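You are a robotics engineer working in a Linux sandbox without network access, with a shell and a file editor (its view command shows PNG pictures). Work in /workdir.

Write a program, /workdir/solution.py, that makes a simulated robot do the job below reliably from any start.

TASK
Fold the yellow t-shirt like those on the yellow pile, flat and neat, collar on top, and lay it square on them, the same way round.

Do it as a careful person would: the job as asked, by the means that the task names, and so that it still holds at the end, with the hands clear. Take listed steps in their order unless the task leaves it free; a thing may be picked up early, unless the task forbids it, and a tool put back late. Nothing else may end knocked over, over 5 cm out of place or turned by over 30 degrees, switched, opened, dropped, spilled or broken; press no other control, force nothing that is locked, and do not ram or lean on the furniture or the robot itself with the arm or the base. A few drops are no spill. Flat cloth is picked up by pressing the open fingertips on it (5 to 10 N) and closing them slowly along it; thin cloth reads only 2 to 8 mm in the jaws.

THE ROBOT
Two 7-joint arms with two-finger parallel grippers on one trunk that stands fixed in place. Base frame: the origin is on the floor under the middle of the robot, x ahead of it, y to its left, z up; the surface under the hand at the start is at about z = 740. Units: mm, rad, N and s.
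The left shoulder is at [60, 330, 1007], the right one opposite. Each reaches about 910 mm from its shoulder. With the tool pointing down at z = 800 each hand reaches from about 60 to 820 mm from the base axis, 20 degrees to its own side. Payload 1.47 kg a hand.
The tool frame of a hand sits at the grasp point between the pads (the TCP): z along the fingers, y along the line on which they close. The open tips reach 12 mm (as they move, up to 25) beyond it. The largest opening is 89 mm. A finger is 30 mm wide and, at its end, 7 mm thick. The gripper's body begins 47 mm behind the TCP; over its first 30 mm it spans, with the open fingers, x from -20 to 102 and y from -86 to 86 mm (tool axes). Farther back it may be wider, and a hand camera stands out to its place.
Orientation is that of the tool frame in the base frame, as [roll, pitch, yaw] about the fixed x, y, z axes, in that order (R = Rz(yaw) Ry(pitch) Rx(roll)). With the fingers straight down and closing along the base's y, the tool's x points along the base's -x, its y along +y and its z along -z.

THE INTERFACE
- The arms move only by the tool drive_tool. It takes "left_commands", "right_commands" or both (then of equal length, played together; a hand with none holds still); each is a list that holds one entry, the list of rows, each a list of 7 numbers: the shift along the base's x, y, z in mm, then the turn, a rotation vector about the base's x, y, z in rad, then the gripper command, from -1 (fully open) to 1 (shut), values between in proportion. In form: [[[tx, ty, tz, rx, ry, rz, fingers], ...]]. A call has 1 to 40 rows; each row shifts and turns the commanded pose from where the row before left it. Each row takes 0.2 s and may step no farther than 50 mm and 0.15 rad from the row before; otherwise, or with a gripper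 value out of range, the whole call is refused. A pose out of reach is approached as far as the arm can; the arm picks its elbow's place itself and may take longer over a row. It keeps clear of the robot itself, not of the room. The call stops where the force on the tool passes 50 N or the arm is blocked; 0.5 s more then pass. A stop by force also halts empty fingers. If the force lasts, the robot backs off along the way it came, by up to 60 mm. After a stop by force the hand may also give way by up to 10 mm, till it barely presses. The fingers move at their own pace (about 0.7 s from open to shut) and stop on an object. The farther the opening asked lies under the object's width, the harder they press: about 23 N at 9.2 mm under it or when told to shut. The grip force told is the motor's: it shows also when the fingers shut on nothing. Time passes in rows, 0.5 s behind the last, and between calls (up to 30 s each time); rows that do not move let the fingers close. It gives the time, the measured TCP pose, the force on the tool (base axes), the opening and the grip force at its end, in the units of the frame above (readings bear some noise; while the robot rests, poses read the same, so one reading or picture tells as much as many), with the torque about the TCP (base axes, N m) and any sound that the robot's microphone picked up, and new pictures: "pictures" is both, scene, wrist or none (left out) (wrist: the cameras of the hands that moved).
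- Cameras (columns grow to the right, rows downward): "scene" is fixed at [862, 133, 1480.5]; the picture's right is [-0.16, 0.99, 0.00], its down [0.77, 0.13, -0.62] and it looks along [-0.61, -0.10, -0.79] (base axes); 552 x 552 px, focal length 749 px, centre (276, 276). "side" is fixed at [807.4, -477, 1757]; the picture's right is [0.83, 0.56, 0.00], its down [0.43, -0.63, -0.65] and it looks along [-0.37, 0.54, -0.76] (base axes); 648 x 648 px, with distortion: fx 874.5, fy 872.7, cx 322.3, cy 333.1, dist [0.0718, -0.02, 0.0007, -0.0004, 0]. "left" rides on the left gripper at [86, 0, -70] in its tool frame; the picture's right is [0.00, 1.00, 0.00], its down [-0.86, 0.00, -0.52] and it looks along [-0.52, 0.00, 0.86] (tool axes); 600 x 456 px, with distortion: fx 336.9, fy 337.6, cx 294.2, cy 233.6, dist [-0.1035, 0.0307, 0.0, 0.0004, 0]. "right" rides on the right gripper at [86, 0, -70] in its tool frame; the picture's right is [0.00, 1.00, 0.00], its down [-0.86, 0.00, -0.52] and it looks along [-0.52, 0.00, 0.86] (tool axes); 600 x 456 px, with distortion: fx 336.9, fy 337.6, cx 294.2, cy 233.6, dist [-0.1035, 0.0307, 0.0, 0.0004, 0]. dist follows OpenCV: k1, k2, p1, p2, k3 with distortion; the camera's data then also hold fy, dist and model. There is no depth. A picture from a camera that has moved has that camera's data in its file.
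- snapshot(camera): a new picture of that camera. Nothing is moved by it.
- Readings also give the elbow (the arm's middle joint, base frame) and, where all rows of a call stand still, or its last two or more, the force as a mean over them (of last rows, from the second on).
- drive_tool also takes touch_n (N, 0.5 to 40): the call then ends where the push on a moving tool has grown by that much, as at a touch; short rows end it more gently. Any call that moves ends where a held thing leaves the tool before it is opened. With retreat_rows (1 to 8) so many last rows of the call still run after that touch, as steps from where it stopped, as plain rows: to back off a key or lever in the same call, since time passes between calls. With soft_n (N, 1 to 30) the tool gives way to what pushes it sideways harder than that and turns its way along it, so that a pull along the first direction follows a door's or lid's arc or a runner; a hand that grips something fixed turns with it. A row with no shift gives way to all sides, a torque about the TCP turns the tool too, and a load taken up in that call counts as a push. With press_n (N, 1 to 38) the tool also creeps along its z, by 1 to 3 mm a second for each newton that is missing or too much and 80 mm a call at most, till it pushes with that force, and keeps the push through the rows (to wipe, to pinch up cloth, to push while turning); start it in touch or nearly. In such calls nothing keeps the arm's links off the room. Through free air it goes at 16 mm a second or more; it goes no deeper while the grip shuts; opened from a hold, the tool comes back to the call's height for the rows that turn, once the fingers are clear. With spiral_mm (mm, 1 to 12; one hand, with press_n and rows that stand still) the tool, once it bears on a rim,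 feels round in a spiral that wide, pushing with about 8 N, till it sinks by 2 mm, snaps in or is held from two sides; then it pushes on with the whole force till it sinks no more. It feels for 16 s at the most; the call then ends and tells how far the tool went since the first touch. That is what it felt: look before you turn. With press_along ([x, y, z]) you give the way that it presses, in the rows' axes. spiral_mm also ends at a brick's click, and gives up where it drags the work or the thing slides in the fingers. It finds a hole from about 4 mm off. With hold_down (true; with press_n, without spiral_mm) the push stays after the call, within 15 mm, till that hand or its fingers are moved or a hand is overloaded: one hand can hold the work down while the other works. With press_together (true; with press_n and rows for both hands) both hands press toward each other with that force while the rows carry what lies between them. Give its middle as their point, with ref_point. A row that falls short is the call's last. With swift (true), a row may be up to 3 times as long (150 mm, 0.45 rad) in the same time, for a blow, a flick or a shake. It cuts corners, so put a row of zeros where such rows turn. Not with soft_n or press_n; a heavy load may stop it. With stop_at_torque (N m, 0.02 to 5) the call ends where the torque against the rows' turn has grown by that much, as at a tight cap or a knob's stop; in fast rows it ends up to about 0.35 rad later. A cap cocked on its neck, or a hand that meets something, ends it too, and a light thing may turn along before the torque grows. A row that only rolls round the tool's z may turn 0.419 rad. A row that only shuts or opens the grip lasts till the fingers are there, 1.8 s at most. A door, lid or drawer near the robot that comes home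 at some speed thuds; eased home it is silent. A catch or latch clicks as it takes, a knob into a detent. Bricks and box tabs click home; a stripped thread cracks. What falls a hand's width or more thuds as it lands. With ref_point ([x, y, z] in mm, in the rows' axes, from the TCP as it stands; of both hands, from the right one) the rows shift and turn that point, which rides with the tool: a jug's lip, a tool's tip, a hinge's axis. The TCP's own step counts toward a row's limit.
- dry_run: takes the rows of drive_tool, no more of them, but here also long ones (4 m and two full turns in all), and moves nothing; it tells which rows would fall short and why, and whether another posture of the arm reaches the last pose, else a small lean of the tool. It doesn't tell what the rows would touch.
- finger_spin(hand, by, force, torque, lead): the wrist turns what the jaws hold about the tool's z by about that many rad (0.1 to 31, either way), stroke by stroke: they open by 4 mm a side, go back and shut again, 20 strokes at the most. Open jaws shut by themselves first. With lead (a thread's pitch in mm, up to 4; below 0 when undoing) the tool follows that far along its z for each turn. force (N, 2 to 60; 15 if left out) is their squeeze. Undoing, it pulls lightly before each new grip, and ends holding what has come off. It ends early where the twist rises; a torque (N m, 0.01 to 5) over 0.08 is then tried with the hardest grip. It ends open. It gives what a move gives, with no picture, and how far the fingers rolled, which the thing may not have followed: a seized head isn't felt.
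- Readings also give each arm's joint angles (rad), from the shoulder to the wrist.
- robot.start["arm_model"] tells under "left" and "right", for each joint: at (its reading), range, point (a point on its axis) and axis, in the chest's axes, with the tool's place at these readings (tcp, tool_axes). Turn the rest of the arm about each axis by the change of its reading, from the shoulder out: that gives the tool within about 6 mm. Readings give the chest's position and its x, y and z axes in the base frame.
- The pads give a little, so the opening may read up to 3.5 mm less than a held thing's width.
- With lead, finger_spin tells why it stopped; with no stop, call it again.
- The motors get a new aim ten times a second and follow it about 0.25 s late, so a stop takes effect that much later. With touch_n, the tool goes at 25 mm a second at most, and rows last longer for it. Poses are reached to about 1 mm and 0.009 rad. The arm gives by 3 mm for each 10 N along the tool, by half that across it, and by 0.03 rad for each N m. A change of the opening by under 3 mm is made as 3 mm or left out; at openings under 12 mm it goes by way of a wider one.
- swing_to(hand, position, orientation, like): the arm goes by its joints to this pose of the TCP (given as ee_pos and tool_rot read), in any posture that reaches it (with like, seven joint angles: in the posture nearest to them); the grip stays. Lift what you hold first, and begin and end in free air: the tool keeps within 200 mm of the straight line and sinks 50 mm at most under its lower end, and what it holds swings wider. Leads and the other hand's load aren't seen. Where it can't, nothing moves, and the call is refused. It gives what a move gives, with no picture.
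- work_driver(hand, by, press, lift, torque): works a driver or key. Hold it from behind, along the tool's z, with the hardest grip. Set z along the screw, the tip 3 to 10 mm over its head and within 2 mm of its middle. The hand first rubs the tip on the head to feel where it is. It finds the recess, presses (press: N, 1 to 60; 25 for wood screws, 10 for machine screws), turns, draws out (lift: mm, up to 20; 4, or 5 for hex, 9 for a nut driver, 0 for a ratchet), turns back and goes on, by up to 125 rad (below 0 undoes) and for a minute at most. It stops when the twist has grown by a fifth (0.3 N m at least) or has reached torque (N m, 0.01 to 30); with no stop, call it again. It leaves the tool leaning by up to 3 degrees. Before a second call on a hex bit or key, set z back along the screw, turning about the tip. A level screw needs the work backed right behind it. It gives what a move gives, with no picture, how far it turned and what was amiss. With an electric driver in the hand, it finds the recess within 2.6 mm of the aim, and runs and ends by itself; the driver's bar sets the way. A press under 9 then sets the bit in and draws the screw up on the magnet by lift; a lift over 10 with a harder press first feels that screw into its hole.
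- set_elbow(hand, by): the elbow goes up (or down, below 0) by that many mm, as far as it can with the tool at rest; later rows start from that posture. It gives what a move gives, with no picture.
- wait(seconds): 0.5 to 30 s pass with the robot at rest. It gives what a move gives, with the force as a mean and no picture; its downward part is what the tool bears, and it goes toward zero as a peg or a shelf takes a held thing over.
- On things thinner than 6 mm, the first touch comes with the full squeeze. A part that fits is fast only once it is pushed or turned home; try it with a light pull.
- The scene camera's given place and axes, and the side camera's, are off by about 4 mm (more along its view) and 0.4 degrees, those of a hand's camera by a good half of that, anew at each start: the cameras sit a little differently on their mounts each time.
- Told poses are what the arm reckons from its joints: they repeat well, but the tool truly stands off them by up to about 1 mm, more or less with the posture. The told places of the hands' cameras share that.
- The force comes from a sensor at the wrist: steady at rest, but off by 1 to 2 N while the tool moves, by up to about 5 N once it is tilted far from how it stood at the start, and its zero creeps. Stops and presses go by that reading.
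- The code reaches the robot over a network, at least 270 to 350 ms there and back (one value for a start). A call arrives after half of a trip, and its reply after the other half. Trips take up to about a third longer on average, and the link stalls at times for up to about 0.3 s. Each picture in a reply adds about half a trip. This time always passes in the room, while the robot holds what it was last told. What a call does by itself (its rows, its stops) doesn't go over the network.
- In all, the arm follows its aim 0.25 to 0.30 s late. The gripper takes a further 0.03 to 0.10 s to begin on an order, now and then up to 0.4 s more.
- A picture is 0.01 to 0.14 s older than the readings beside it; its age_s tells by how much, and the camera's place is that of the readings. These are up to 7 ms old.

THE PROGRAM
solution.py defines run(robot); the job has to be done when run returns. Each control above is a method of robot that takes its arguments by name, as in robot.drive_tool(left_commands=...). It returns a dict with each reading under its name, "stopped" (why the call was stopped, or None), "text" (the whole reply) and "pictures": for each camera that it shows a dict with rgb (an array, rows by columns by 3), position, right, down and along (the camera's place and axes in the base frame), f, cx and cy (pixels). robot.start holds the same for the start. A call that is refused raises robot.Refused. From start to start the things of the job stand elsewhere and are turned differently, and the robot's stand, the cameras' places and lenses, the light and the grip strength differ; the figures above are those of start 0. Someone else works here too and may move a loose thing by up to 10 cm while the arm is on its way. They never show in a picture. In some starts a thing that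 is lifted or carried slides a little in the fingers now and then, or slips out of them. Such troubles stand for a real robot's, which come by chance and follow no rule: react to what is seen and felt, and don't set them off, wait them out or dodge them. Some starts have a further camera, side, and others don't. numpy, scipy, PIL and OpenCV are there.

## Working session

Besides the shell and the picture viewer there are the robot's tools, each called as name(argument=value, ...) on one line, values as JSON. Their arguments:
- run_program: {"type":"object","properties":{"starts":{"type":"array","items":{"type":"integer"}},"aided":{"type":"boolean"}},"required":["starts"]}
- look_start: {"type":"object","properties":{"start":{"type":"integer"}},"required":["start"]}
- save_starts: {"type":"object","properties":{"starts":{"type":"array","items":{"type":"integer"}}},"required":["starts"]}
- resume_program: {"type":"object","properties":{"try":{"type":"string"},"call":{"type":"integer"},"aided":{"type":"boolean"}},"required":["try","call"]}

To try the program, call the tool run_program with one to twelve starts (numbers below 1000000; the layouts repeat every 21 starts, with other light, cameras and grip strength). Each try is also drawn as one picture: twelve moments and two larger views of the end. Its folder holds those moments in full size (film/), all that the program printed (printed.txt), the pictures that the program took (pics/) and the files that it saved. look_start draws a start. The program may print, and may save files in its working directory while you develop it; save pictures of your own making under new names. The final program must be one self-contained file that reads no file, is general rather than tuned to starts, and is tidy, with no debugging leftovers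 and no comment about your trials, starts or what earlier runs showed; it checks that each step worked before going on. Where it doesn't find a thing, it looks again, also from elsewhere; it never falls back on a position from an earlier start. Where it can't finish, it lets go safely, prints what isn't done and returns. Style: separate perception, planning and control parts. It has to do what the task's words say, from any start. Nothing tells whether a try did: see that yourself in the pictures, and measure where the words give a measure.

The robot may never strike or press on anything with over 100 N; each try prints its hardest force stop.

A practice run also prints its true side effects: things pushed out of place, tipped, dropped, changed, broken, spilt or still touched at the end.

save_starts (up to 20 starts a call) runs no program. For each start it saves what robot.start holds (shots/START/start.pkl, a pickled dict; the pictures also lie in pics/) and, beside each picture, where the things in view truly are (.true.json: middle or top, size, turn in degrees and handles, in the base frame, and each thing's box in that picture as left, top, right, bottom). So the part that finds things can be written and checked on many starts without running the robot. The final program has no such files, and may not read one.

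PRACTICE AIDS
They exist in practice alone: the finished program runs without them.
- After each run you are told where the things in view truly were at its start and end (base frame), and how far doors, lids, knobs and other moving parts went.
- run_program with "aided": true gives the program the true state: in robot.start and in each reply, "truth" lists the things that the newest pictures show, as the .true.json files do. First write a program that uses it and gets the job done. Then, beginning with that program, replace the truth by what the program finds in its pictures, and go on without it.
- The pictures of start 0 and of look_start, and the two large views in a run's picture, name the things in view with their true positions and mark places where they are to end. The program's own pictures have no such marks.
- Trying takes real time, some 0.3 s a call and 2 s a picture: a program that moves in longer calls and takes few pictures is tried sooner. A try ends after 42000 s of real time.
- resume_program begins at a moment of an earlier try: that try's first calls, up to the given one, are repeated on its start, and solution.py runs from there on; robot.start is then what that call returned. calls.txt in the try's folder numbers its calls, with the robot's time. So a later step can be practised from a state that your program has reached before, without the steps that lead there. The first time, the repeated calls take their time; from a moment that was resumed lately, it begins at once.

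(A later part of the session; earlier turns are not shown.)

```bash
cd /workdir; cat src/a_head.py src/b_see.py
```

```text
"""Spread the crumpled t-shirt, fold it like those on the pile and lay it on them.

Points on the table are complex numbers, x + iy in the base frame, in mm.
A shirt's own frame has u across it and v towards its collar, written u + iv.
"""
from contextlib import suppress
from dataclasses import dataclass, replace
from itertools import permutations, product

import cv2
import numpy as np
from scipy import ndimage
from scipy.spatial import cKDTree
from scipy.spatial.distance import cdist
from scipy.spatial.transform import Rotation

P = dict(extra=50, end=12, sleeve=0.7, takeup=(16.0, 24.0), takeup2=40.0, tension=3.0, hem_h=16.0, sleeve_h=24.0, cross_h=30.0,
         spine_h=24.0, still=5, shut=7, sweep=40.0, fold_inset=13.0, spine_open=44.0, rounds=11, pace=25, slack=6.0,
         tip_open=40.0, rise=1.0, chunk=10, start_h=10.0, sink=17.0)
HANDS = ("left", "right")
TABLE_Z = 740.0

# Right half of the flat shirt's outline, from the middle of the neck to the middle of the hem.
HALF_SHIRT = np.array([-13j, 15 - 12j, 30 - 9j, 40 - 5.5j, 49 - 0.5j, 54, 58 - 2.5j, 64 - 8j, 72 - 12.5j, 90 - 20j,
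                       115 - 32j, 140 - 45j, 170 - 63j, 200 - 86j, 242 - 131j, 190 - 197j, 160 - 168j, 158 - 426j, -429j])
SHIRT_LENGTH = 430.0
HEM_HALF = 158.0

# A folded shirt of the pile, about its middle, and the red bow printed on it.
PILE_HALF = 92 + 112j
BOW_PLACE = -5.0 - 11.0j
BOW_AREA = 1450.0
LETTERING = (np.arange(-50, 51, 2)[:, None] + 1j * np.arange(-76, -52, 2)).ravel()
PILE_HEIGHT = 41.0

# The side folds run inward towards the hem, as narrow flaps would spring open while the folded shirt hangs.
FOLD_START, FOLD_TAPER = 94 - 20j, 0.044
# The folded shirt as it lies on the table. It gets longer by the cloth that is pinched up at its spine.
PACKET_LENGTH, PACKET_HEIGHT = 210.0, 33.0


class Setback(Exception):
    """A step did not work; the job goes on from a fresh look at the shirt."""


# ======================================================================================
# Geometry
# ======================================================================================

def unit(z):
    return z / np.maximum(np.abs(z), 1e-9)


def normed(vectors):
    return vectors / np.maximum(np.linalg.norm(vectors, axis=-1, keepdims=True), 1e-9)


def dot(a, b):
    return np.sum(a * b, -1, keepdims=True)


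def pairs(z):
    """Complex points as an array of (x, y)."""
    return np.stack([np.real(z), np.imag(z)], -1)


def in_space(z, height):
    """Complex points at a height over the table as an array of (x, y, z)."""
    return np.stack(np.broadcast_arrays(np.real(z), np.imag(z), TABLE_Z + height), -1)


def mirrored(z):
    """The same place on the other half of the shirt."""
    return -np.conj(z)


def box(half):
    """Corners of the rectangle about the origin that has this corner."""
    return np.array([half, mirrored(half), -half, np.conj(half)])


def resampled(line, step):
    """Evenly spaced points along a polyline."""
    run = np.concatenate([[0], np.cumsum(np.abs(np.diff(line)))])
    at = np.arange(0, run[-1], step)
    return np.interp(at, run, line.real) + 1j * np.interp(at, run, line.imag)


@dataclass
class Frame:
    """A place on the table: its origin and the direction of its u axis. Both may be arrays."""
    origin: complex
    turn: complex

    def world(self, local):
        return self.origin + self.turn * local

    def local(self, world):
        return (world - self.origin) / self.turn

    def __getitem__(self, index):
        return Frame(self.origin[index], self.turn[index])

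    def off(self, other):
        """How far another frame lies from this one, and by how many rad it is turned."""
        return np.abs(other.origin - self.origin), np.abs(np.angle(other.turn / self.turn))

    def is_near(self, other, distance, angle):
        gap, askew = self.off(other)
        return (gap < distance) & (askew < angle)


def frame_grid(x, y, angles):
    x, y, angles = (a.ravel() for a in np.meshgrid(x, y, angles))
    return Frame(x + 1j * y, np.exp(1j * angles))


def best_frame(local, world, weight=None):
    """The frame that brings the local points nearest to the world points (over the last axis)."""
    weight = np.ones(np.shape(local)[-1]) if weight is None else weight
    a = np.average(local, -1, weight)
    b = np.average(world, -1, weight)
    turn = unit(np.sum(weight * np.conj(local - a[..., None]) * (world - b[..., None]), -1))
    return Frame(b - turn * a, turn)


# ======================================================================================
# Perception
# ======================================================================================

CELL = 2.0
MAP_CORNER = 100 - 1000j
MAP_SHAPE = (550, 1000)
MAP = MAP_CORNER + CELL * (np.arange(MAP_SHAPE[0])[:, None] + 1j * np.arange(MAP_SHAPE[1]))
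STEP = 2.0  # spacing of the points of an outline
HEAP_AREA = 70000.0  # an outline round less cloth than this tells nothing of its parts
SIDE_ROOM = 220.0  # free room over the next table, beyond the right end of this one


def cells(z):
    """Row and column of the map for points on the table."""
    z = (z - MAP_CORNER) / CELL
    return (np.clip(np.rint(np.real(z)).astype(int), 0, MAP_SHAPE[0] - 1),
            np.clip(np.rint(np.imag(z)).astype(int), 0, MAP_SHAPE[1] - 1))


def hull_mask(points):
    mask = np.zeros(MAP_SHAPE, np.uint8)
    corners = np.stack(cells(points)[::-1], -1).astype(np.int32)
    return cv2.fillConvexPoly(mask, cv2.convexHull(corners), 1) > 0


def morphed(mask, operation, size):
    shape = cv2.getStructuringElement(cv2.MORPH_ELLIPSE, (size, size))
    return cv2.morphologyEx(mask.astype(np.uint8), operation, shape) > 0


def depth_in(mask):
    """How far each cell lies inside the mask, in mm; below zero outside it."""
    inner = cv2.distanceTransform(mask.astype(np.uint8), cv2.DIST_L2, 5)
    outer = cv2.distanceTransform((~mask).astype(np.uint8), cv2.DIST_L2, 5)
    return CELL * np.where(mask, inner - 0.5, 0.5 - outer)


def smoothed(values, mask, width):
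    """A blur of the values that takes in only those within the mask."""
    return mask * cv2.GaussianBlur(values * mask, (0, 0), width) / np.maximum(cv2.GaussianBlur(1.0 * mask, (0, 0), width), 1e-3)


def blobs(mask, least_area):
    """Connected parts of a mask, the largest first."""
    count, labels, stats, _ = cv2.connectedComponentsWithStats(mask.astype(np.uint8))
    areas = stats[1:, cv2.CC_STAT_AREA] * CELL ** 2
    return [labels == i + 1 for i in np.argsort(-areas) if areas[i] >= least_area]


class Photo:
    """A hand camera's picture, which can be laid out on the map at any height over the table."""

    def __init__(self, picture, tcp, axes, opening):
        self.picture = picture
        self.eye = np.asarray(picture["position"], float)
        self.rgb = cv2.GaussianBlur(picture["rgb"].astype(np.float32), (0, 0), 0.7)
        self.clear = np.ones(self.rgb.shape[:2], np.uint8)
        tip = finger_reach(opening) + 3
        for side in (-1, 1):
            finger = [(x, side * (opening / 2 + y), z) for x in (-18, 18)
                      for y, z in ((-4, tip), (12, tip), (-4, -55), (48, -55), (48, -30))]
            outline = cv2.convexHull(self.pixels(tcp + np.array(finger) @ axes.T).astype(np.int32))
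            cv2.fillConvexPoly(self.clear, outline, 0)

    def pixels(self, points):
        p = self.picture
        ray = points - self.eye
        depth = np.maximum(ray @ p["along"], 1.0)
        x = np.clip(ray @ p["right"] / depth, -1.4, 1.4)
        y = np.clip(ray @ p["down"] / depth, -1.4, 1.4)
        k1, k2, p1, p2, k3 = p.get("dist", np.zeros(5))
        r2 = x * x + y * y
        gain = 1 + r2 * (k1 + r2 * (k2 + r2 * k3))
        column = p["f"] * (x * gain + 2 * p1 * x * y + p2 * (r2 + 2 * x * x)) + p["cx"]
        row = p.get("fy", p["f"]) * (y * gain + p1 * (r2 + 2 * y * y) + 2 * p2 * x * y) + p["cy"]
        return np.stack([column, row], -1).astype(np.float32)

    def top_view(self, height):
        at = self.pixels(in_space(MAP, height))
        return TopView(cv2.remap(self.rgb, at, None, cv2.INTER_LINEAR, borderMode=cv2.BORDER_REPLICATE),
                       cv2.remap(self.clear, at, None, cv2.INTER_NEAREST) > 0)

    def hidden_by(self, corners, height):
        """The part of the table that a block with these corners covers or hides."""
        foot = self.eye[0] + 1j * self.eye[1]
        above = self.eye[2] - TABLE_Z
        return hull_mask(np.concatenate([corners, foot + (corners - foot) * above / (above - height)]))


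class TopView:
    """Colours on the map, sorted into yellow cloth, red print and blue table."""

    def __init__(self, rgb, seen):
        self.rgb, self.seen = rgb, seen
        r, g, b = np.moveaxis(rgb, -1, 0) + 1.0
        self.warmth = (r - b) / (r + b)
        warm = seen & (self.warmth > 0.15) & (r > 45)
        green = g / r
        yellowish = warm & (green > 0.72) & (green < 1.1)
        usual = min(np.median(green[yellowish]), 0.88) if yellowish.sum() > 2000 else 0.85
        self.yellow = warm & (green > 0.82 * usual) & (green < 1.1)
        self.red = warm & (green < 0.74 * usual)
        self.blue = seen & (self.warmth < -0.05) & (b > g) & (b > 45)


class Table:
    """The part of the table top that has been seen so far."""

    def __init__(self):
        self.top = np.zeros(MAP_SHAPE, bool)
        self.margins = np.zeros(MAP_SHAPE)
        self.front = 0.0
        self.walls = -500.0, 500.0  # as far as is known, the room may end there

    def add(self, view):
        for part in blobs(morphed(view.blue, cv2.MORPH_OPEN, 11), 60000)[:1]:
            self.top = hull_mask(MAP[morphed(self.top | part, cv2.MORPH_GRADIENT, 3) & (self.top | part)])
            self.margins = depth_in(self.top)
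            points = MAP[self.top]
            self.front = points.real.min()
            self.walls = min(points.imag.min() - SIDE_ROOM, self.walls[0]), max(points.imag.max(), self.walls[1])

    def off_walls(self, points):
        return np.minimum(np.imag(points) - self.walls[0], self.walls[1] - np.imag(points))

    def margin(self, points):
        """How far points lie inside the table's edge."""
        return self.margins[cells(points)]


def find_bows(view, table):
    """For each whole bow, the two frames in which a folded shirt may lie that bears it."""
    found = []
    for bow in blobs(morphed(view.red & table.top, cv2.MORPH_CLOSE, 3), 0.7 * BOW_AREA):
        points = MAP[bow]
        if len(points) * CELL ** 2 > 1.35 * BOW_AREA or not view.seen[morphed(bow, cv2.MORPH_DILATE, 5)].all():
            continue
        across = np.sqrt(unit(np.mean((points - points.mean()) ** 2)))
        found.append([Frame(points.mean() - turn * BOW_PLACE, turn) for turn in (across, -across)])
    return found


def find_piles(photo, table):
    """Frames of all that looks like the pile: a bow with lettering below it on a rectangle of cloth."""
    view = photo.top_view(PILE_HEIGHT)
    frames = [min(ways, key=lambda frame: np.percentile(view.warmth[cells(frame.world(LETTERING))], 15))
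              for ways in find_bows(view, table) if all(view.seen[cells(frame.world(LETTERING))].mean() > 0.9 for frame in ways)]
    return [frame for frame in frames if view.blue[cells(frame.world(0.75 * PILE_RIM))].mean() < 0.03
            and view.yellow[cells(frame.world(1.35 * PILE_RIM))].mean() < 0.45]


def find_top(photo, table, pile):
    """The frame of the shirt that lies face up on the pile, as its bow tells it; or None."""
    frames = (frame for ways in find_bows(photo.top_view(PILE_HEIGHT + PACKET_HEIGHT), table) for frame in ways)
    return next((frame for frame in frames if frame.is_near(pile, 150, np.pi / 2)), None)


def overhang(photo, table, pile, allowed):
    """The area of the cloth on the pile that reaches farther than allowed beyond the pile's edges."""
    yellow = morphed(photo.top_view(0).yellow & table.top, cv2.MORPH_OPEN, 3)
    room = photo.hidden_by(pile.world(box(PILE_HALF + allowed * (1 + 1j))), PILE_HEIGHT + PACKET_HEIGHT)
    return sum((part & ~room).sum() * CELL ** 2 for part in blobs(yellow, 6000) if (part & room).any())


@dataclass
class Form:
    """A shirt that lies square, flat or on its way to being folded."""
    frame: Frame
    length: float
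    folded: tuple  # the sides (1 or -1) that are folded in

    @property
    def doubled(self):
        return self.length < 0.75 * SHIRT_LENGTH


class Cloth:
    """The loose shirt as it lies on the table, from one or more pictures."""

    def __init__(self, photos, table, pile):
        cloth, red, known, behind_pile = (np.zeros(MAP_SHAPE, bool) for _ in range(4))
        light = np.zeros(MAP_SHAPE)
        self.pile_corners = pile.world(box(PILE_HALF + 12 + 12j))
        self.on_table = table.margins > 12
        for photo in photos:
            view = photo.top_view(4.0)
            hidden = photo.hidden_by(self.pile_corners, PILE_HEIGHT)
            new = view.seen & ~hidden & ~known
            cloth |= new & view.yellow
            red |= new & view.red & self.on_table
            light[new] = np.log(view.rgb[new].sum(-1) + 1) - np.log(np.median(view.rgb[view.yellow].sum(-1)) if view.yellow.any() else 1)
            known |= new
            behind_pile |= hidden
        parts = blobs(morphed(cloth & (table.margins > -40), cv2.MORPH_OPEN, 3), 6000)
        parts = [part for part in parts if table.top[part].mean() > 0.4]
        self.found = bool(parts)
        if not self.found:
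            return
        self.mask = ndimage.binary_fill_holes(morphed(parts[0] | (red & hull_mask(MAP[parts[0]])), cv2.MORPH_CLOSE, 3))
        self.depths = depth_in(self.mask)
        self.area = self.mask.sum() * CELL ** 2
        self.middle = MAP[self.mask].mean()
        self.face_up = (red & self.mask).sum() * CELL ** 2 > 100
        self.unseen = MAP[morphed(self.mask, cv2.MORPH_DILATE, 5) & ~known & ~behind_pile]
        self.creases = MAP[np.abs(smoothed(light, self.depths > 6, 2) - smoothed(light, self.depths > 6, 8)) > 0.05]
        self.outline = self.traced()
        self.tree = cKDTree(pairs(self.outline))

    # ---- the outline

    def traced(self):
        """The outline, clockwise as seen from above."""
        contours, _ = cv2.findContours(self.mask.astype(np.uint8), cv2.RETR_EXTERNAL, cv2.CHAIN_APPROX_NONE)
        columns, rows = max(contours, key=len)[:, 0].T
        line = ndimage.gaussian_filter1d(MAP[rows, columns], 1.0, mode="wrap")
        if np.sum(np.imag(np.conj(line) * np.roll(line, -1))) > 0:
            line = line[::-1]
        line = line + 0.5j * CELL * unit(np.roll(line, -1) - np.roll(line, 1))
        return resampled(np.append(line, line[0]), STEP)

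    def depth(self, points):
        """How far points lie inside the outline."""
        return self.depths[cells(points)]

    def nearest(self, points):
        """Indices of the outline's points that are nearest to these."""
        return self.tree.query(pairs(points))[1]

    def onward(self, index, run):
        """The index of the outline's point so many mm farther clockwise."""
        return (index + np.rint(np.divide(run, STEP)).astype(int)) % len(self.outline)

    def along(self, index, run=0.0):
        """The outline's point so many mm clockwise from the one with this index."""
        return self.outline[self.onward(index, run)]

    def inward(self, index, span=16.0):
        """The direction into the cloth at a point of the outline."""
        return -1j * unit(self.along(index, span) - self.along(index, -span))

    def tips(self, least_bend=0.7):
        """Indices of the corners that stand out of the outline."""
        index = np.arange(len(self.outline))
        before, after = self.outline - self.along(index, -36), self.along(index, 36) - self.outline
        bend = -np.angle(after / before)
        peaks = bend == ndimage.maximum_filter1d(bend, 25, mode="wrap")
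        return index[peaks & (bend > least_bend)]

    def edge(self, frame, side, levels):
        """How far the cloth reaches to one side of a frame at these values of v."""
        local = frame.local(self.outline)
        near = np.abs(local.imag - np.asarray(levels)[..., None]) < 3
        return np.where(near, side * local.real, 0).max(-1)

    def end(self, frame, across):
        """The lowest v that the cloth reaches at these values of u."""
        return -self.edge(Frame(frame.origin, -1j * frame.turn), 1, across)

    # ---- the shirt's parts

    def settle(self, shape, frame):
        """Move a frame so that its shape lies on the outline; gives the misfit and the frame."""
        for _ in range(20):
            index = self.nearest(frame.world(shape))
            gaps = np.abs(self.along(index) - frame.world(shape))
            frame = best_frame(shape, self.along(index), 1 / (1 + (gaps / 6) ** 2))
        askew = np.angle(-1j * frame.turn * (shape[6:] - shape[:-6]) / self.inward(index[3:-3], 6))
        return float(np.sqrt(np.mean(gaps ** 2) + np.mean((10 * askew) ** 2))), frame

    def matches(self, shape, most):
        """Frames that lay a stretch of the shirt's upper outline on this one, as (misfit, frame); the best first."""
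        runs = self.along(np.arange(len(self.outline))[:, None], STEP * np.arange(len(shape)))
        frames = best_frame(shape, runs)
        rough = np.abs(frames[:, None].world(shape) - runs).mean(1)
        dips = np.flatnonzero(rough == ndimage.minimum_filter1d(rough, 15, mode="wrap"))
        fits = [self.settle(shape, frames[i]) for i in dips[np.argsort(rough[dips])[:8]]]
        return sorted((fit for fit in fits if fit[0] < most and self.depth(fit[1].world(CHEST)).min() > 0), key=lambda fit: fit[0])

    def neck(self, hem):
        """The index of the outline's point in the middle of the neck and the length of edge gathered beside it, or None.

        The neck is found by the collar, which may be gathered, or else by a shoulder with its sleeve.
        """
        if self.area < HEAP_AREA:
            return None

        def doubt(frame):
            if hem is None:
                return 0.0
            return -0.8 if abs(frame.origin - np.mean(hem) - 1j * SHIRT_LENGTH * unit(hem[0] - hem[1])) < 60 else 0.8

        for shapes in (COLLAR_SHAPES, SHOULDER_SHAPES):
            fits = [(misfit + doubt(frame), frame, gathered) for shape, gathered in shapes for misfit, frame in self.matches(shape, 4.2)]
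            misfit, frame, gathered = min(fits, key=lambda fit: fit[0], default=(np.inf, None, 0))
            if misfit < 3.4:
                return self.nearest(frame.world(HALF_SHAPE[0])), gathered
        return None

    def hem(self, other_than=()):
        """The hem's corners, right and left as seen with the collar upward, if the hem lies out in the open."""
        found = []
        tips = [tip for tip in self.tips() if all(abs(self.along(tip) - point) > 70 for point in other_than)]
        for first, second in product(tips, tips):
            right, left = self.along(first), self.along(second)
            run = STEP * ((second - first) % len(self.outline))
            if not 1.65 * HEM_HALF < abs(right - left) < 2.15 * HEM_HALF or run > 1.2 * abs(right - left):
                continue
            frame = Frame((right + left) / 2, unit(right - left))
            edge = frame.local(self.along(first, np.arange(0, run, 10))).imag
            up = np.arange(40, 170, 20)
            sides = np.append(frame.local(self.along(first, -up)), mirrored(frame.local(self.along(second, up))))
            misfit = max(np.abs(edge).max(), 0.7 * np.abs(sides.real - abs(right - left) / 2).max())
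            if misfit < 26 and sides.imag.min() > 15:
                found.append((misfit, right, left))
        return min(found, key=lambda hem: hem[0])[1:] if found else None

    # ---- how far the folding has come

    def form(self, meant):
        """The shirt's form, or None if it does not lie square.

        A fold looks like a tuck under the shirt, so only the folds of the form that was meant count.
        """
        if meant is not None:
            return self.folded_form(meant.frame, meant.folded)
        forms = [self.flat_form(collar) for _, collar in self.matches(COLLAR_SHAPE, 3.8)]
        return next((form for form in forms if form is not None), None)

    def length(self, frame):
        return -np.median(self.end(frame, np.arange(-60, 61, 15)))

    def lies_open(self, frame, side):
        """Whether one side of the trunk is spread out."""
        trunk = side * TRUNK_SIDE.real + 1j * TRUNK_SIDE.imag
        return self.depth(frame.world(trunk)).min() > -10 and self.edge(frame, side, [-280, -330, -380]).max() < HEM_HALF + 25

    def flat_form(self, collar):
        hem = self.hem()
        if hem is None:
            return None
        frame = Frame(collar.origin, -1j * unit(collar.origin - np.mean(hem)))
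        length = self.length(frame)
        askew = np.abs(np.angle(np.array([collar.turn, hem[0] - hem[1]]) / frame.turn)).max()
        width = sum(self.edge(frame, side, np.arange(-240, 15 - SHIRT_LENGTH, -20)) for side in (1, -1)).min()
        waviness = np.ptp(self.end(frame, np.arange(-130, 131, 10)))
        creases = frame.local(self.creases)
        creased = np.sum((np.abs(creases.real) < 125) & (creases.imag < -45) & (creases.imag > 30 - length)) * CELL ** 2
        note("flat", float(askew), float(length), float(width), float(waviness), float(creased))
        sleeves = min(self.edge(frame, side, -100) for side in (1, -1))
        if (askew < 0.12 and -10 < length - SHIRT_LENGTH < 18 and width > 2 * HEM_HALF - 14 and waviness < 20 and sleeves > 180
                and (creased < 3000 or self.face_up) and all(self.lies_open(frame, side) for side in (1, -1))):
            # The hem tells the shirt's place better than the collar does, which may gape or droop.
            return Form(Frame(frame.world(1j * (SHIRT_LENGTH - length)), frame.turn), SHIRT_LENGTH, ())
        return None

    def folded_form(self, frame, sides):
        length = self.length(frame)
        levels = np.linspace(-50, 30 - length, 15)
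        shown = levels > -PACKET_LENGTH
        offs = {side: self.edge(frame, side, levels) - FOLD_START.real - FOLD_TAPER * (levels - FOLD_START.imag) for side in sides}
        note("offs", float(length), *[off[::2].round().astype(int) for off in offs.values()])
        if abs(length - SHIRT_LENGTH) > 26 and (len(sides) < 2 or abs(length - PACKET_LENGTH) > 18):
            return None
        folded = tuple(side for side, off in offs.items()
                       if off[shown].min() > -23 and off.min() > -28 and off.max() < (20 if shown.all() else 14))
        if len(folded) == 2 and sum(offs.values())[shown].min() < -22:
            return None
        return Form(frame, length, folded) if all(side in folded or self.lies_open(frame, side) for side in (1, -1)) else None

    def middle_line(self, form):
        """The frame that runs midway between the sides of a folded shirt."""
        levels = np.linspace(-50, 30 - form.length, 15)
        slope, offset = np.polyfit(levels, (self.edge(form.frame, 1, levels) - self.edge(form.frame, -1, levels)) / 2, 1)
        return Frame(form.frame.world(offset), form.frame.turn * np.exp(-1j * slope))

    # ---- where to take hold

    def inner_points(self):
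        """Places all round the cloth, a little inside its edge."""
        index = np.arange(0, len(self.outline), max(len(self.outline) // 10, 1))
        return self.along(index) + 25 * self.inward(index)

    def corner_grip(self, frame, side, inset):
        """A place so far (u + iv) inside a lower corner, in the frame."""
        local = frame.local(self.outline)
        local = local[local.imag < local.imag.min() + 90]
        corner = local[np.argmax(side * local.real - local.imag)]
        reach = self.edge(frame, side, corner.imag + max(inset.imag, 18))
        return side * (reach - inset.real) + 1j * (self.end(frame, corner.real - side * max(inset.real, 18)) + inset.imag)

    def sleeve_grip(self, frame, side, inset):
        """A place so far inside the outer end of a sleeve's upper edge, in the frame."""
        local = frame.local(self.outline)
        index = np.argmax(side * local.real + P["sleeve"] * local.imag - 1e3 * ~self.on_table[cells(self.outline)])
        return frame.local(self.along(index) + inset * self.inward(index))

    def still_at(self, photo, point):
        """Whether a closer picture shows the cloth about this point where it was."""
        view = photo.top_view(4.0)
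        near = (np.abs(MAP - point) < 110) & self.on_table & ~photo.hidden_by(self.pile_corners, PILE_HEIGHT)
        changed = (view.blue & (self.depths > 14)) | (view.yellow & (self.depths < -26))
        return (near & changed).sum() * CELL ** 2 < 900


def both_halves(half):
    """A stretch of outline from the right half of it, which begins on the shirt's middle line."""
    return np.concatenate([mirrored(half[:0:-1]), half])


PILE_RIM = resampled(np.append(box(PILE_HALF), PILE_HALF), 4)
HALF_SHAPE = resampled(HALF_SHIRT, STEP)
COLLAR_SHAPE = both_halves(HALF_SHAPE[:43])
# Shapes by which the neck is found, each with the length of edge that is gathered up on either side of its middle.
COLLAR_SHAPES = [(both_halves(HALF_SHAPE[lost:43 + lost // 2] - HALF_SHAPE[lost].real), STEP * lost) for lost in (0, 4, 8)]
SHOULDER_SHAPES = [(HALF_SHAPE[12:185], 0.0), (mirrored(HALF_SHAPE[184:11:-1]), 0.0)]
CHEST = both_halves(np.array([-190j, 50 - 170j, 60 - 110j, 55 - 60j]))
TRUNK_SIDE = np.array([-15j, 50 - 3j, 90 - 21j, 120 - 38j, 138 - 80j, 142 - 170j, 140 - 250j, 138 - 330j, 130 - 395j])
```

```bash
cd /workdir; cat src/c_plan.py
```

```text
# ======================================================================================
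# Planning
# ======================================================================================

SHOULDERS = {"left": 60 + 330j, "right": 60 - 330j}
SHOULDER_HEIGHT = 1007.0 - TABLE_Z
UPPER_ARM, FOREARM, ELBOW_CRANK, WRIST_OFFSET, HAND_LENGTH = 297.7, 351.2, 0.223, 76.0, 271.4
MAST, MAST_RADIUS = -20 + 0j, 100.0
RUB_RADIUS = 80.0  # how far from its middle the pile rubs on the table, on average
WIDE_OPEN = 89.0
FINGERTIP = 24.4  # how far nearly shut fingers reach beyond the TCP
# The hand as balls: x, y, z from the fingertips in tool axes, and radius.
HAND_BALLS = np.array([(0, 18, -19, 16), (0, -18, -19, 16), (0, 0, -55, 30), (0, 55, -95, 32), (0, -55, -95, 32),
                       (84, 0, -100, 32), (0, 0, -130, 48), (0, 0, -200, 45), (0, 0, -280, 55)], float)
RADII = np.concatenate([HAND_BALLS[:, 3], np.full(4, 55.0)])
WALL_RADII = np.concatenate([HAND_BALLS[:, 3] + 20, np.full(4, 130.0)])  # the arm picks its elbow's place itself
ORDERS = ((0, 1), (1, 0))  # which of two grips the left and the right hand take
UNFOLDABLE = 16.0          # the cost of a site from which the shirt has to be moved again
BEARINGS = np.exp(2j * np.pi * np.arange(24) / 24)


def finger_reach(opening):
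    """How far the fingertips reach beyond the TCP at this opening."""
    return np.sqrt(55 ** 2 - (opening / 2 - 9) ** 2) - 30


@dataclass
class Pose:
    """Where a hand's fingertips are and how it is held. Yaw and lean may be arrays."""
    point: complex
    height: float  # of the lowest edge of the fingertips over the table
    yaw: complex   # the side on which the camera stands out; the jaws close across it
    lean: complex  # the way the fingers point off the vertical, and by how many rad

    def axes(self):
        zero = np.zeros(np.shape(self.yaw))
        spin = Rotation.from_rotvec(np.stack([zero, zero, np.angle(self.yaw)], -1))
        tilt = Rotation.from_rotvec(np.stack([np.imag(self.lean), -np.real(self.lean), zero], -1))
        return tilt.as_matrix() @ spin.as_matrix() * [1, -1, -1]

    def tip(self, axes):
        return in_space(self.point, self.height + 13 * np.abs(axes[..., 2, 0]) + 10 * np.abs(axes[..., 2, 1]))


def penalty(value, fine, limit):
    """Zero up to the fine value, one at the limit and infinite beyond it."""
    share = np.maximum((value - fine) / (limit - fine), 0)
    return np.where(share > 1, np.inf, share ** 2)


def cheapest(ways):
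    """Out of ways that begin with their cost."""
    return min(ways, key=lambda way: way[0])


def posture(hand, poses):
    """Balls that fill the arm with its elbow up in each of these poses, and the cost of its joints' strain."""
    axes = poses.axes()
    tip, along = poses.tip(axes), axes[..., 2]
    shoulder = in_space(SHOULDERS[hand], SHOULDER_HEIGHT)
    flange = tip - HAND_LENGTH * along - shoulder
    forearm = normed(flange)
    for _ in range(2):
        aside = normed(forearm - dot(forearm, along) * along)
        wrist = flange - WRIST_OFFSET * aside
        out = normed(wrist)
        stretch = dot(wrist, out)
        up = normed([0, 0, 1] - out[:, 2:] * out)
        ahead = np.clip((stretch ** 2 + UPPER_ARM ** 2 - FOREARM ** 2) / (2 * stretch), -UPPER_ARM, UPPER_ARM)
        elbow = ahead * out + np.sqrt(UPPER_ARM ** 2 - ahead ** 2) * up
        hinge, line = np.cross(up, out), normed(wrist - elbow)
        forearm = np.cos(ELBOW_CRANK) * line + np.sin(ELBOW_CRANK) * np.cross(hinge, line)
    twist, bend, roll = np.arccos(np.clip([dot(np.cross(aside, along), hinge), dot(forearm, along), dot(aside, axes[..., 0])], -1, 1))
    strain = (0.4 * penalty(stretch, 585, 630) + 0.8 * penalty(-stretch, -290, -185) + 0.4 * penalty(twist, 1.0, 2.1)
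              + 0.4 * penalty(-bend, -0.45, -0.1) + 0.6 * penalty(roll, 1.4, 2.5))
    palm = tip[:, None] + np.swapaxes(axes @ HAND_BALLS[:, :3].T, 1, 2)
    arm = shoulder + wrist[:, None] + np.linspace(0, 1, 4)[:, None] * (elbow - wrist)[:, None]
    return np.concatenate([palm, arm], 1), strain[:, 0]


@dataclass
class Hold:
    """Two grips by which the whole shirt is lifted, to be laid down again with the hands leading."""
    grips: np.ndarray      # where they lie on the table, the one on the shirt's +u side (seen from its back) first
    place: complex         # where that one is on the shirt; the other is its mirror image
    lead: complex          # the way the hands go in the shirt's frame
    length: float          # of what hangs below the hands
    footprint: np.ndarray  # points that the shirt covers once it lies
    next_place: complex = None  # where it is taken if it has to be spread again; None if its parts are not known

    @property
    def known(self):
        return self.next_place is not None

    def course(self, site, side):
        """Where the hands are, as (points, height), when they begin and end laying it with the left one on this side."""
        end = dict(zip(HANDS, (site.world(place) for place in both_sides(self.place, side))))
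        back = site.turn * self.lead * (self.length + P["extra"])
        return ({hand: point - back for hand, point in end.items()}, self.length + P["start_h"]), (end, P["end"])


@dataclass
class Fold:
    """Grips that are turned over a line, all in the shirt's frame."""
    grips: np.ndarray
    line: complex    # a point of the line
    across: complex  # the way over it
    layers: tuple    # how thick the cloth lies under each grip when it is over, in mm
    takeup: tuple    # by how much each grip stops short of its mirror image
    askew: float     # by how many rad the jaws may be turned off the line
    stroke: float    # how far the fingers stroke the cloth flat once they are open

    def goals(self):
        goals = self.grips + self.across * (2 * np.real((self.line - self.grips) / self.across) - np.array(self.takeup))
        return goals + P["tension"] * unit(goals - goals[::-1])

    def route(self, frame, order):
        """The arcs of the hands."""
        hands, ways = dict(zip(HANDS, order)), self.goals() - self.grips
        return [({hand: frame.world(self.grips[i] + share * ways[i]) for hand, i in hands.items()},
                 {hand: share * self.layers[i] + rise * abs(ways[i]) for hand, i in hands.items()}, 1)
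                for share, rise in ((0.12, 0.2), (0.35, 0.33), (0.6, 0.31), (0.85, 0.16), (1.0, 0.0))]


class Push:
    """An even slide of the pile from one frame to another, by two fingertips at one of its sides. Frames may be arrays."""

    def __init__(self, start, goal):
        self.start, self.angle = start, np.angle(goal.turn / start.turn)
        self.shift = start.local(goal.origin) / self.bent(self.angle)
        self.way = 1j ** np.rint(np.angle(self.shift) / (np.pi / 2))
        half = np.where(np.abs(self.way.real) > 0.5, PILE_HALF, 1j * np.conj(PILE_HALF))
        run = np.maximum(np.real(self.shift / self.way), 1.0)
        drift = np.imag(self.shift / self.way) / run
        aside = -RUB_RADIUS ** 2 * self.angle / run - half.real * drift  # where the force has to act
        self.contact = self.way * (-half.real - 9 + 1j * aside)
        self.cost = 1 + run / 1000 + penalty(np.abs(drift), 0.05, 0.3) + penalty(np.abs(aside) - half.imag, -100, -60)

    @staticmethod
    def bent(angle):
        """The chord of an arc of unit length that turns by this angle."""
        return np.exp(0.5j * angle) * np.sinc(angle / (2 * np.pi))

    def pile(self, share):
        angle = share * self.angle
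        return Frame(self.start.world(share * self.shift * self.bent(angle)), self.start.turn * np.exp(1j * angle))

    def pose(self, hand, share, gap=0.0):
        """The open hand, with its camera away from the pile, after this share of the way."""
        pile = self.pile(share)
        point, yaw = pile.world(self.contact - gap * self.way), -pile.turn * self.way
        lean = unit(point - SHOULDERS[hand]) * np.clip((np.abs(point - SHOULDERS[hand]) - 660) / 400, 0, 0.18)
        return Pose(point, 4 + finger_reach(WIDE_OPEN) - FINGERTIP + 38 * np.abs(np.imag(lean / yaw)), yaw, lean)

    def poses(self, hand, count):
        """From beside the pile to the end of the way, and back off it."""
        return ([self.pose(hand, 0, 35)] + [self.pose(hand, share) for share in np.linspace(0, 1, count)] + [self.pose(hand, 1, 25)])


def both_sides(place, side=1):
    """A place on the shirt and its mirror image, the one on this side first."""
    return np.array([place, mirrored(place)])[::side]


def side_fold(side, corner, sleeve):
    return Fold(np.array([corner, sleeve]), both_sides(FOLD_START, side)[0], -side * np.exp(-1j * side * FOLD_TAPER),
                (P["hem_h"], P["sleeve_h"]), P["takeup"], 0.55, P["sweep"])


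def cross_fold(corners):
    return Fold(np.array(corners), -1j * PACKET_LENGTH, 1j, (P["cross_h"], P["cross_h"]), (P["takeup2"], P["takeup2"]), 1.1, 0.0)


# The collar is left out of the footprint, as it may stand out over the table's edge.
FOOTPRINT = both_halves(np.array([-28j, 80 - 28j, 140 - 45j, 185 - 75j, 215 - 120j, 205 - 195j, 162 - 260j, 160 - 340j, 158 - 426j,
                                  80 - 428j, -428j, 80 - 300j, -210j, 80 - 130j]))
SHOULDER_ARCS = 150, 170, 190, 210  # how far from the neck the shoulders are taken; the nearest that the table bears
USUAL_HEM, USUAL_SHOULDER, USUAL_SPINE = 140 - 413j, 130 - 55j, 62 - 198j
USUAL_FOLDS = [side_fold(side, side * 145 - 408j, side * 195 - 115j) for side in (1, -1)] + [cross_fold(both_sides(62 - 415j))]


def shoulder_hold(grips, arc, inset):
    at = int(arc / STEP)
    place = HALF_SHAPE[at] - 1j * inset * unit(HALF_SHAPE[at + 5] - HALF_SHAPE[at - 5]) + P["slack"] / 2
    return Hold(grips, place, 1j, SHIRT_LENGTH + place.imag, FOOTPRINT, USUAL_HEM)


def hem_hold(grips, inset, slack):
    half, length = min(HEM_HALF - inset - 3, (abs(grips[0] - grips[1]) + slack) / 2), SHIRT_LENGTH - inset - 5
    return Hold(grips, half - 1j * length, -1j, length, FOOTPRINT, USUAL_SHOULDER)


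def loose_hold(half):
    """The hold of a shirt that hangs from two unknown places, each so far from the middle."""
    length = np.clip(650 - 1.5 * half, 300, 430)
    end = -1j * (length + 30)
    outline = np.array([25j, half / 2 + 25j, half + 35 + 25j, half + 10 - 100j, half + 0.55 * end, 120 + end, end, 90 - 170j])
    return Hold(None, half + 0j, 1j, length, both_halves(outline))


class Planner:
    """Chooses how the hands are held and where the shirt goes, given the table and the pile."""

    def __init__(self, table, pile):
        self.table, self.pile = table, pile
        self.tried = []  # sites that have not led on, and are shunned for that

    # ---- quick guesses, for many places at once

    def off_pile(self, points, height=0.0):
        """Distance of points from the pile; below zero inside it."""
        local = self.pile.local(points)
        over = np.abs(local.real) - PILE_HALF.real - 4, np.abs(local.imag) - PILE_HALF.imag - 4, height - PILE_HEIGHT
        return np.sqrt(sum(np.maximum(part, 0) ** 2 for part in over)) + np.minimum(np.maximum(np.maximum(*over[:2]), over[2]), 0)

    def reach_cost(self, hand, point, height=0.0):
        """How hard it is for a hand to work at these points."""
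        distance, most = np.abs(point - SHOULDERS[hand]), 860 + 0.08 * min(height, 400)
        return (penalty(distance, 690, most) + (1.5 if height < 100 else 0.1) * penalty(distance, most - 45, most)
                + penalty(-np.hypot(distance, 0.7 * height), -390, -280) + penalty(-np.real(point) - 0.1 * height, -300, -225) + penalty(-self.table.off_walls(point), -170, -100))

    def pair_cost(self, left, right, height=0.0):
        """The same for both hands at once; they work best side by side, the more so the nearer they are."""
        twist = penalty(np.abs(np.angle((left - right) / 1j)), 0.5, 1.95) * (220 / np.clip(np.abs(left - right), 140, 300)) ** 2
        return self.reach_cost("left", left, height) + self.reach_cost("right", right, height) + twist

    def stroke_cost(self, sites, fold):
        """The same for both ends of a fold at these sites, with the hands that suit best."""
        points = [[sites.world(grip) for grip in grips] for grips in (fold.grips, fold.goals())]
        return np.min([np.max([self.pair_cost(at[i], at[j]) for at in points], 0) for i, j in ORDERS], 0)

    def hold_cost(self, sites, place, side):
        """The same for taking a place and its mirror image, with the left hand on this side."""
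        return self.pair_cost(*(sites.world(grip) for grip in both_sides(place, side)))

    def folding_cost(self, sites):
        """How hard it is to fold a shirt at these sites and to take it from there."""
        askew = 2 * penalty(np.abs(np.angle(sites.turn / 1j)), 0.1, 0.9)
        return askew + self.hold_cost(sites, USUAL_SPINE, 1) + sum(self.stroke_cost(sites, fold) for fold in USUAL_FOLDS)

    def course_cost(self, hold, sites, side):
        start, end = hold.course(sites, side)
        return self.pair_cost(*start[0].values(), start[1]) + self.pair_cost(*end[0].values())

    def edge_cost(self, points):
        """How badly cloth at these points (last axis) comes near the table's edge."""
        return 1.5 * penalty(-self.table.margin(points).min(-1), -50, 5)

    def pile_cost(self, points):
        """The same for the pile."""
        return 1.5 * penalty(-self.off_pile(points).min(-1), -70, -8)

    def free_spot(self, hand, avoid=None):
        """A place with room for the shirt that both hands reach, and this one with ease; clear of the pile's way to a frame."""
        spots = MAP[::10, ::10].ravel()
        room = np.minimum(self.table.margin(spots), self.off_pile(spots))
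        shared = sum(np.minimum(self.reach_cost(either, spots), 2) for either in HANDS)
        if avoid is not None:
            room, shared = np.minimum(room, Planner(self.table, avoid).off_pile(spots)), 0
        return spots[np.argmin(self.reach_cost(hand, spots) + shared + 3 * penalty(-room, -240, 0))]

    # ---- how to hold the hands

    def options(self, hand, poses, cost):
        """The best of one hand's possible poses, with their balls and costs."""
        balls, strain = posture(hand, poses)
        points, heights = balls[..., 0] + 1j * balls[..., 1], balls[..., 2] - TABLE_Z
        by_pile = self.off_pile(points, heights) - RADII
        room = np.min([by_pile, heights - RADII, np.abs(points - MAST) - MAST_RADIUS - RADII, self.table.off_walls(points) - WALL_RADII], 0)
        cost = cost + strain + penalty(-room[:, 2:].min(1), -20, -5) + 0.3 * penalty(-by_pile[:, :2].min(1), -2, 3)
        best = np.argsort(cost)[:30]
        return [Pose(poses.point, poses.height, poses.yaw[i], poses.lean[i]) for i in best], balls[best], cost[best]

    @staticmethod
    def stance(choices):
        """The cost and the best pose for each hand out of its options, with the arms clear of each other."""
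        if len(choices) == 1:
< truncated lines 279-290 >
...8]))
        cost = (turns.imag / 0.7) ** 2 + ((tilts - 0.3) / 0.9) ** 2
        return self.stance({hand: self.options(hand, Pose(point, height, ridges[hand] * turns, ridges[hand] * turns * tilts),
                                               cost + 0.5 * penalty(-self.table.margin(point), -35, -14))
                            for hand, point in points.items()})

    def carry(self, stance, route, most=np.inf):
        """The cost and the stances of a route of (points, height, turn of the held cloth); gives up over the most cost."""
        leans = np.append(0, np.outer([0.15, 0.3, 0.5, 0.7, 0.9, 1.1, 1.3], BEARINGS))
        twists, shifts = (a.ravel() for a in np.meshgrid(np.exp(0.3j * np.arange(-3, 4)), np.arange(-1, len(leans))))
        square = {hand: pose.yaw for hand, pose in stance.items()}
        stances, worst = [], 0.0
        for points, heights, turn in route:
            choices = {}
            for hand, point in points.items():
                height = heights[hand] if isinstance(heights, dict) else heights
                square[hand] *= turn
                yaw, kept = square[hand] * twists, stance[hand].lean * turn
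                lean = np.where(shifts < 0, kept, leans[shifts])
                cost = (0.8 * np.angle(twists) ** 2 + 0.3 * np.abs(yaw - stance[hand].yaw * turn) ** 2 + 0.6 * np.abs(lean - kept) ** 2
                        + np.abs(lean) ** 2 * 8 / (20 + height) + 2 * np.minimum(np.real(lean / yaw), 0) ** 2)
                near = cost < 2.5
                choices[hand] = self.options(hand, Pose(point, height, yaw[near], lean[near]), cost[near])
            cost, stance = self.stance(choices)
            if cost >= most:
                return np.inf, []
            stances.append(stance)
            worst = max(worst, cost)
        return worst, stances

    def handle(self, points, ridge, route, **pinching):
        """The cost and the stances of pinching at these points and carrying the cloth along a route."""
        starts = [self.pinch(points, {hand: sense * ridge for hand, sense in zip(points, senses)}, **pinching)
                  for senses in product((1, -1), repeat=len(points))]
        best = np.inf, []
        for cost, stance in sorted(starts, key=lambda way: way[0]):
            if cost + 0.2 < best[0]:
                worst, stances = self.carry(stance, route, (best[0] - cost) / 0.7)
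                best = cheapest([best, (cost + 0.7 * worst, [stance] + stances)])
        return best

    # ---- spreading

    def reachable(self, hold, side, step):
        """The sites on the table at which the hands can lay the held shirt, and what that costs."""
        sites = frame_grid(np.arange(self.table.front - 20, 930, step), np.arange(-600, 720, step), np.radians(np.arange(0, 360, step / 2)))
        cost = self.course_cost(hold, sites, side)
        sites, cost = sites[np.isfinite(cost)], cost[np.isfinite(cost)]
        cost += self.edge_cost(sites[:, None].world(hold.footprint))
        if hold.known:
            cost += 8 * penalty(-self.table.margin(sites[:, None].world(both_sides(54))).min(-1), -10, 40)
        return sites[np.isfinite(cost)], cost[np.isfinite(cost)]

    def outlook(self, hold, sites, face):
        """How hard it is to go on from these sites; the face is 1 if the shirt's back is up and -1 if its front is."""
        shunned = sum(0.7 * sites.is_near(site, 100, 0.3) for site in self.tried)
        if not hold.known:
            middle = sites.world(hold.footprint.mean())
            return shunned + 2 * sum(np.minimum(self.reach_cost(hand, middle), 3) + penalty(np.abs(middle - SHOULDERS[hand]), 500, 1500)
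                                     for hand in HANDS)
        again = np.minimum(self.hold_cost(sites, hold.next_place, face), 3 + self.hold_cost(sites, hold.next_place, -face))
        again = np.minimum(again, 6)
        folding = self.folding_cost(sites) if face == 1 else np.inf
        return shunned + np.minimum(folding + 0.3 * again, UNFOLDABLE + again)

    def sites(self, hold, side, order):
        """Different sites for laying the held shirt, as (cost, site, side, order)."""
        sites, cost = self.reachable(hold, side, 15)
        cost += self.pile_cost(sites[:, None].world(hold.footprint)) + self.outlook(hold, sites, side if order == ORDERS[0] else -side)
        for apart in np.geomspace(18, 200, 20):
            if np.isfinite(cost).any():
                site = sites[np.argmin(cost)]
                yield cost.min(), site, side, order
                cost[sites.is_near(site, apart, apart / 400)] = np.inf

    def rise(self, points, span, height):
        """A route that lifts what both hands hold until it hangs free over the table."""
        middle = (points["left"] + points["right"]) / 2
        middle = np.clip(middle.real, max(440, self.table.front + 100), 560) + 1j * np.clip(middle.imag, -100, 100)
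        middle = middle.real + 1j * min(middle.imag, self.table.walls[1] - 400)
        top = {"left": middle + 0.5j * span, "right": middle - 0.5j * span}
        return [(points, 120.0, 1)] + glide((points, 120.0), (top, height))

    @staticmethod
    def laying(hold, site, side, now):
        """The routes from (points, height) to where laying begins, and from there to its end."""
        start, end = hold.course(site, side)
        return glide(now, (start[0], max(now[1], start[1]))) + [(*start, 1)], glide(start, end)

    def spreading(self, hold):
        """The cost of lifting the shirt by a hold and laying it down, with the site and the stances.

        The stances come as the pinch, the way through the air and the way down on to the table.
        """
        taking = {order: self.pair_cost(*hold.grips[list(order)]) for order in ORDERS}
        choices = [(cost + taking[order], *rest) for order in ORDERS if np.isfinite(taking[order])
                   for side in (1, -1) for cost, *rest in self.sites(hold, side, order)]
        best = np.inf, None, None, None, None
        for cost, site, side, order in sorted(choices, key=lambda choice: choice[0]):
            if cost + 2.0 < best[0]:
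                points = dict(zip(HANDS, hold.grips[list(order)]))
                rise = self.rise(points, 2 * hold.place.real, hold.length + 70)
                approach, descent = self.laying(hold, site, side, rise[-1][:2])
                effort, stances = self.handle(points, unit(points["left"] - points["right"]), rise + approach + descent)
                if stances:
                    effort += self.folding_effort(site) if cost < UNFOLDABLE else 8
                    best = cheapest([best, (cost + effort, site, stances[0], stances[1:-len(descent)], stances[-len(descent):])])
        return best

    def spreading_held(self, hold, stance):
        """The same for a shirt that hangs from the hands already."""
        now = {hand: pose.point for hand, pose in stance.items()}, stance["left"].height
        best = np.inf, None, None, None
        for cost, site, side, _ in sorted((way for side in (1, -1) for way in self.sites(hold, side, ORDERS[0])), key=lambda way: way[0]):
            if cost + 0.2 < best[0]:
                approach, descent = self.laying(hold, site, side, now)
                effort, stances = self.carry(stance, approach + descent)
                best = cheapest([best, (cost + effort, site, stances[:len(approach)], stances[len(approach):])])
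        return best

    # ---- folding

    def fold(self, fold, frame):
        """The cost of a fold and its stances from the pinch on."""
        return cheapest(self.handle(dict(zip(HANDS, frame.world(fold.grips[list(order)]))), 1j * frame.turn * fold.across,
                                    fold.route(frame, order), askew=fold.askew) for order in ORDERS)

    def folding_effort(self, site):
        """The cost of all folds at a site, given that the shirt will lie a little off it."""
        return 0.25 * sum(min(self.fold(fold, Frame(site.world(off * fold.across), site.turn))[0], 16)
                          for fold in USUAL_FOLDS for off in (-12, 12))

    # ---- laying it on the pile

    def landing(self, grips, length):
        """Where the hands are, as (points, height), when the hanging packet meets the pile, and when it lies."""
        over = {hand: self.pile.world(-grip.real + 1j * (PILE_HALF.imag + P["sink"] + (grip - np.mean(grips)).imag))
                for hand, grip in zip(HANDS, grips)}
        goals = {hand: point - 1j * self.pile.turn * length for hand, point in over.items()}
        return (over, PILE_HEIGHT + length + 10), (goals, PILE_HEIGHT + P["spine_h"])

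    def descent(self, grips, length):
        (over, high), end = self.landing(grips, length)
        return glide((over, high - 25), end, 80.0)

    def delivery(self, frame, grips, length):
        """The cost and the stances of lifting the folded shirt by its spine and laying it face up on the pile.

        The stances come as the pinch, the way through the air and the way down on to the pile.
        """
        points = dict(zip(HANDS, frame.world(grips)))
        over, descent = self.landing(grips, length)[0], self.descent(grips, length)
        lifted = {hand: point + 0.6j * frame.turn * length for hand, point in points.items()}, over[1]
        lift = [(points, 40.0, 1)] + glide((points, 40.0), lifted, 250.0)
        cost, stances = self.handle(points, frame.turn, lift + glide(lifted, over) + descent, askew=0.55)
        return cost, stances[:1], stances[1:-len(descent)], stances[-len(descent):]

    # ---- sliding the pile

    def landing_cost(self, piles):
        """How hard it is to lay the packet on the pile at these places."""
        ends = Planner(self.table, piles).landing(both_sides(USUAL_SPINE), PACKET_LENGTH)
        return np.minimum(3 * np.max([self.pair_cost(*points.values(), height) for points, height in ends], 0), UNFOLDABLE)

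    def room_cost(self, piles):
        """How hard it is to spread, fold and deliver the shirt with the pile at these places."""
        hold = shoulder_hold(None, SHOULDER_ARCS[0], P["fold_inset"])
        sites, cost = self.reachable(hold, 1, 20)
        cost += self.folding_cost(sites)
        good = np.flatnonzero(cost < min(cost.min() + 4, UNFOLDABLE))
        good = good[np.argsort(cost[good])[np.unique(np.geomspace(1, len(good), 400).astype(int)) - 1]] if len(good) else good
        covered = sites[good][:, None].world(hold.footprint)
        room = [np.min(cost[good] + Planner(self.table, piles[i]).pile_cost(covered), initial=2 * UNFOLDABLE) for i in range(len(piles.turn))]
        return room + 0.5 * self.landing_cost(piles)

    def pusher_cost(self, push, hand, cloth=None):
        """How hard a push is for this hand."""
        costs = []
        for pose in push.poses(hand, 4):
            out = pose.point - SHOULDERS[hand]
            cost = (penalty(np.abs(out), 660, 750) + self.reach_cost(hand, pose.point) + penalty(np.abs(np.angle(pose.yaw / out)), 1.6, 2.65)
                    + penalty(-self.table.margin(pose.point), 0, 40))
            costs.append(cost + (0 if cloth is None else np.clip((cloth.depth(pose.point) + 50) / 25, 0, 4)))
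        return np.max(costs, 0)

    def push_cost(self, start, goals, cloth=None):
        """How hard it is to slide the pile to these goals, keeping it on the table and off the shirt."""
        push = Push(start, goals)
        cost = push.cost + np.min([self.pusher_cost(push, hand, cloth) for hand in HANDS], 0)
        rims = np.concatenate([push.pile(share)[:, None].world(PILE_RIM[::11]) for share in (0.25, 0.5, 0.75, 1.0)], -1)
        cost += penalty(-self.table.margin(rims).min(-1), -30, 0)
        return cost if cloth is None else cost + penalty(cloth.depth(rims).max(-1), -50, -5)

    def push(self, wish, home, cloth):
        """The hand and the push that serve a wish, a cost for places of the pile, best; or None if it may stay.

        The pile goes only where one more push brings it home again with ease.
        """
        near = frame_grid(*2 * [np.arange(-420, 421, 20)], np.arange(-8, 9) * 0.15)
        goals = Frame(home.world(near.origin), home.turn * near.turn)
        goals = goals[np.isfinite(Push(self.pile, goals).cost)]
        back = np.where(goals.is_near(home, 25, 0.2), 0, self.push_cost(goals, home))
        cost = self.push_cost(self.pile, goals, cloth) + np.where(back < 2.2, back, np.inf)
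        goals, cost = goals[np.isfinite(cost)], 0.6 + 0.6 * cost[np.isfinite(cost)]
        cost = np.append(cost, 0) + wish(Frame(np.append(goals.origin, self.pile.origin), np.append(goals.turn, self.pile.turn)))
        note("wish", len(cost), float(cost[-1]), float(cost.min()))
        if np.argmin(cost) == len(cost) - 1:
            return None
        push = Push(self.pile, goals[np.argmin(cost)])
        return min(HANDS, key=lambda hand: self.pusher_cost(push, hand, cloth)), push


def glide(start, end, step=150.0):
    """A route from one (points, height) to another; what two hands hold turns with them and is not stretched."""
    (a, low), (b, high) = start, end
    middles = [np.mean(list(points.values())) for points in (a, b)]
    growth, angle = 1.0, 0.0
    if len(a) == 2:
        spans = [(points["left"] - points["right"]) / 1j for points in (a, b)]
        growth, angle = abs(spans[1] / spans[0]), np.angle(spans[1]) - np.angle(spans[0])
    count = int(np.ceil(max(np.hypot(abs(middles[1] - middles[0]), high - low) / step, abs(angle) / 0.5, 1)))
    route = []
    for share in np.arange(1, count + 1) / count:
        frame = Frame(middles[0] + share * (middles[1] - middles[0]), np.exp(1j * angle * share) * (1 + share * (growth - 1)))
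        route.append(({hand: frame.world(point - middles[0]) for hand, point in a.items()},
                      low + share * (high - low), np.exp(1j * angle / count)))
    return route


def look_pose(hand, target, height):
    """The pose that holds a hand's camera this high, as nearly over the target as it can."""
    offset = target - SHOULDERS[hand]
    out = np.clip(abs(offset), 430, 640)
    pose = Pose(0j, 0.0, unit(offset), unit(offset) * (0.34 + np.arctan2(abs(offset) - out, height)))
    axes = pose.axes()
    tip = in_space(SHOULDERS[hand] + unit(offset) * out, height) - axes @ [86, 0, -70 - FINGERTIP]
    return Pose(tip[0] + 1j * tip[1], tip[2] - pose.tip(axes)[2], pose.yaw, pose.lean)


def looking_hand(table, target, height):
    """The hand that looks down on a target best."""
    def cost(hand):
        pose = look_pose(hand, target, height)
        balls, _ = posture(hand, replace(pose, yaw=np.array([pose.yaw]), lean=np.array([pose.lean])))
        room = np.min(table.off_walls(1j * balls[..., 1]) - WALL_RADII)
        return abs(abs(target - SHOULDERS[hand]) - 540) + 4 * max(10 - room, 0)
    return min(HANDS, key=cost)


def rest_pose(hand):
    """A pose from which a hand neither hides the table nor hinders the other one."""
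    return Pose(SHOULDERS[hand] + 300, 380.0, 1 + 0j, 0.1 + 0j)
```

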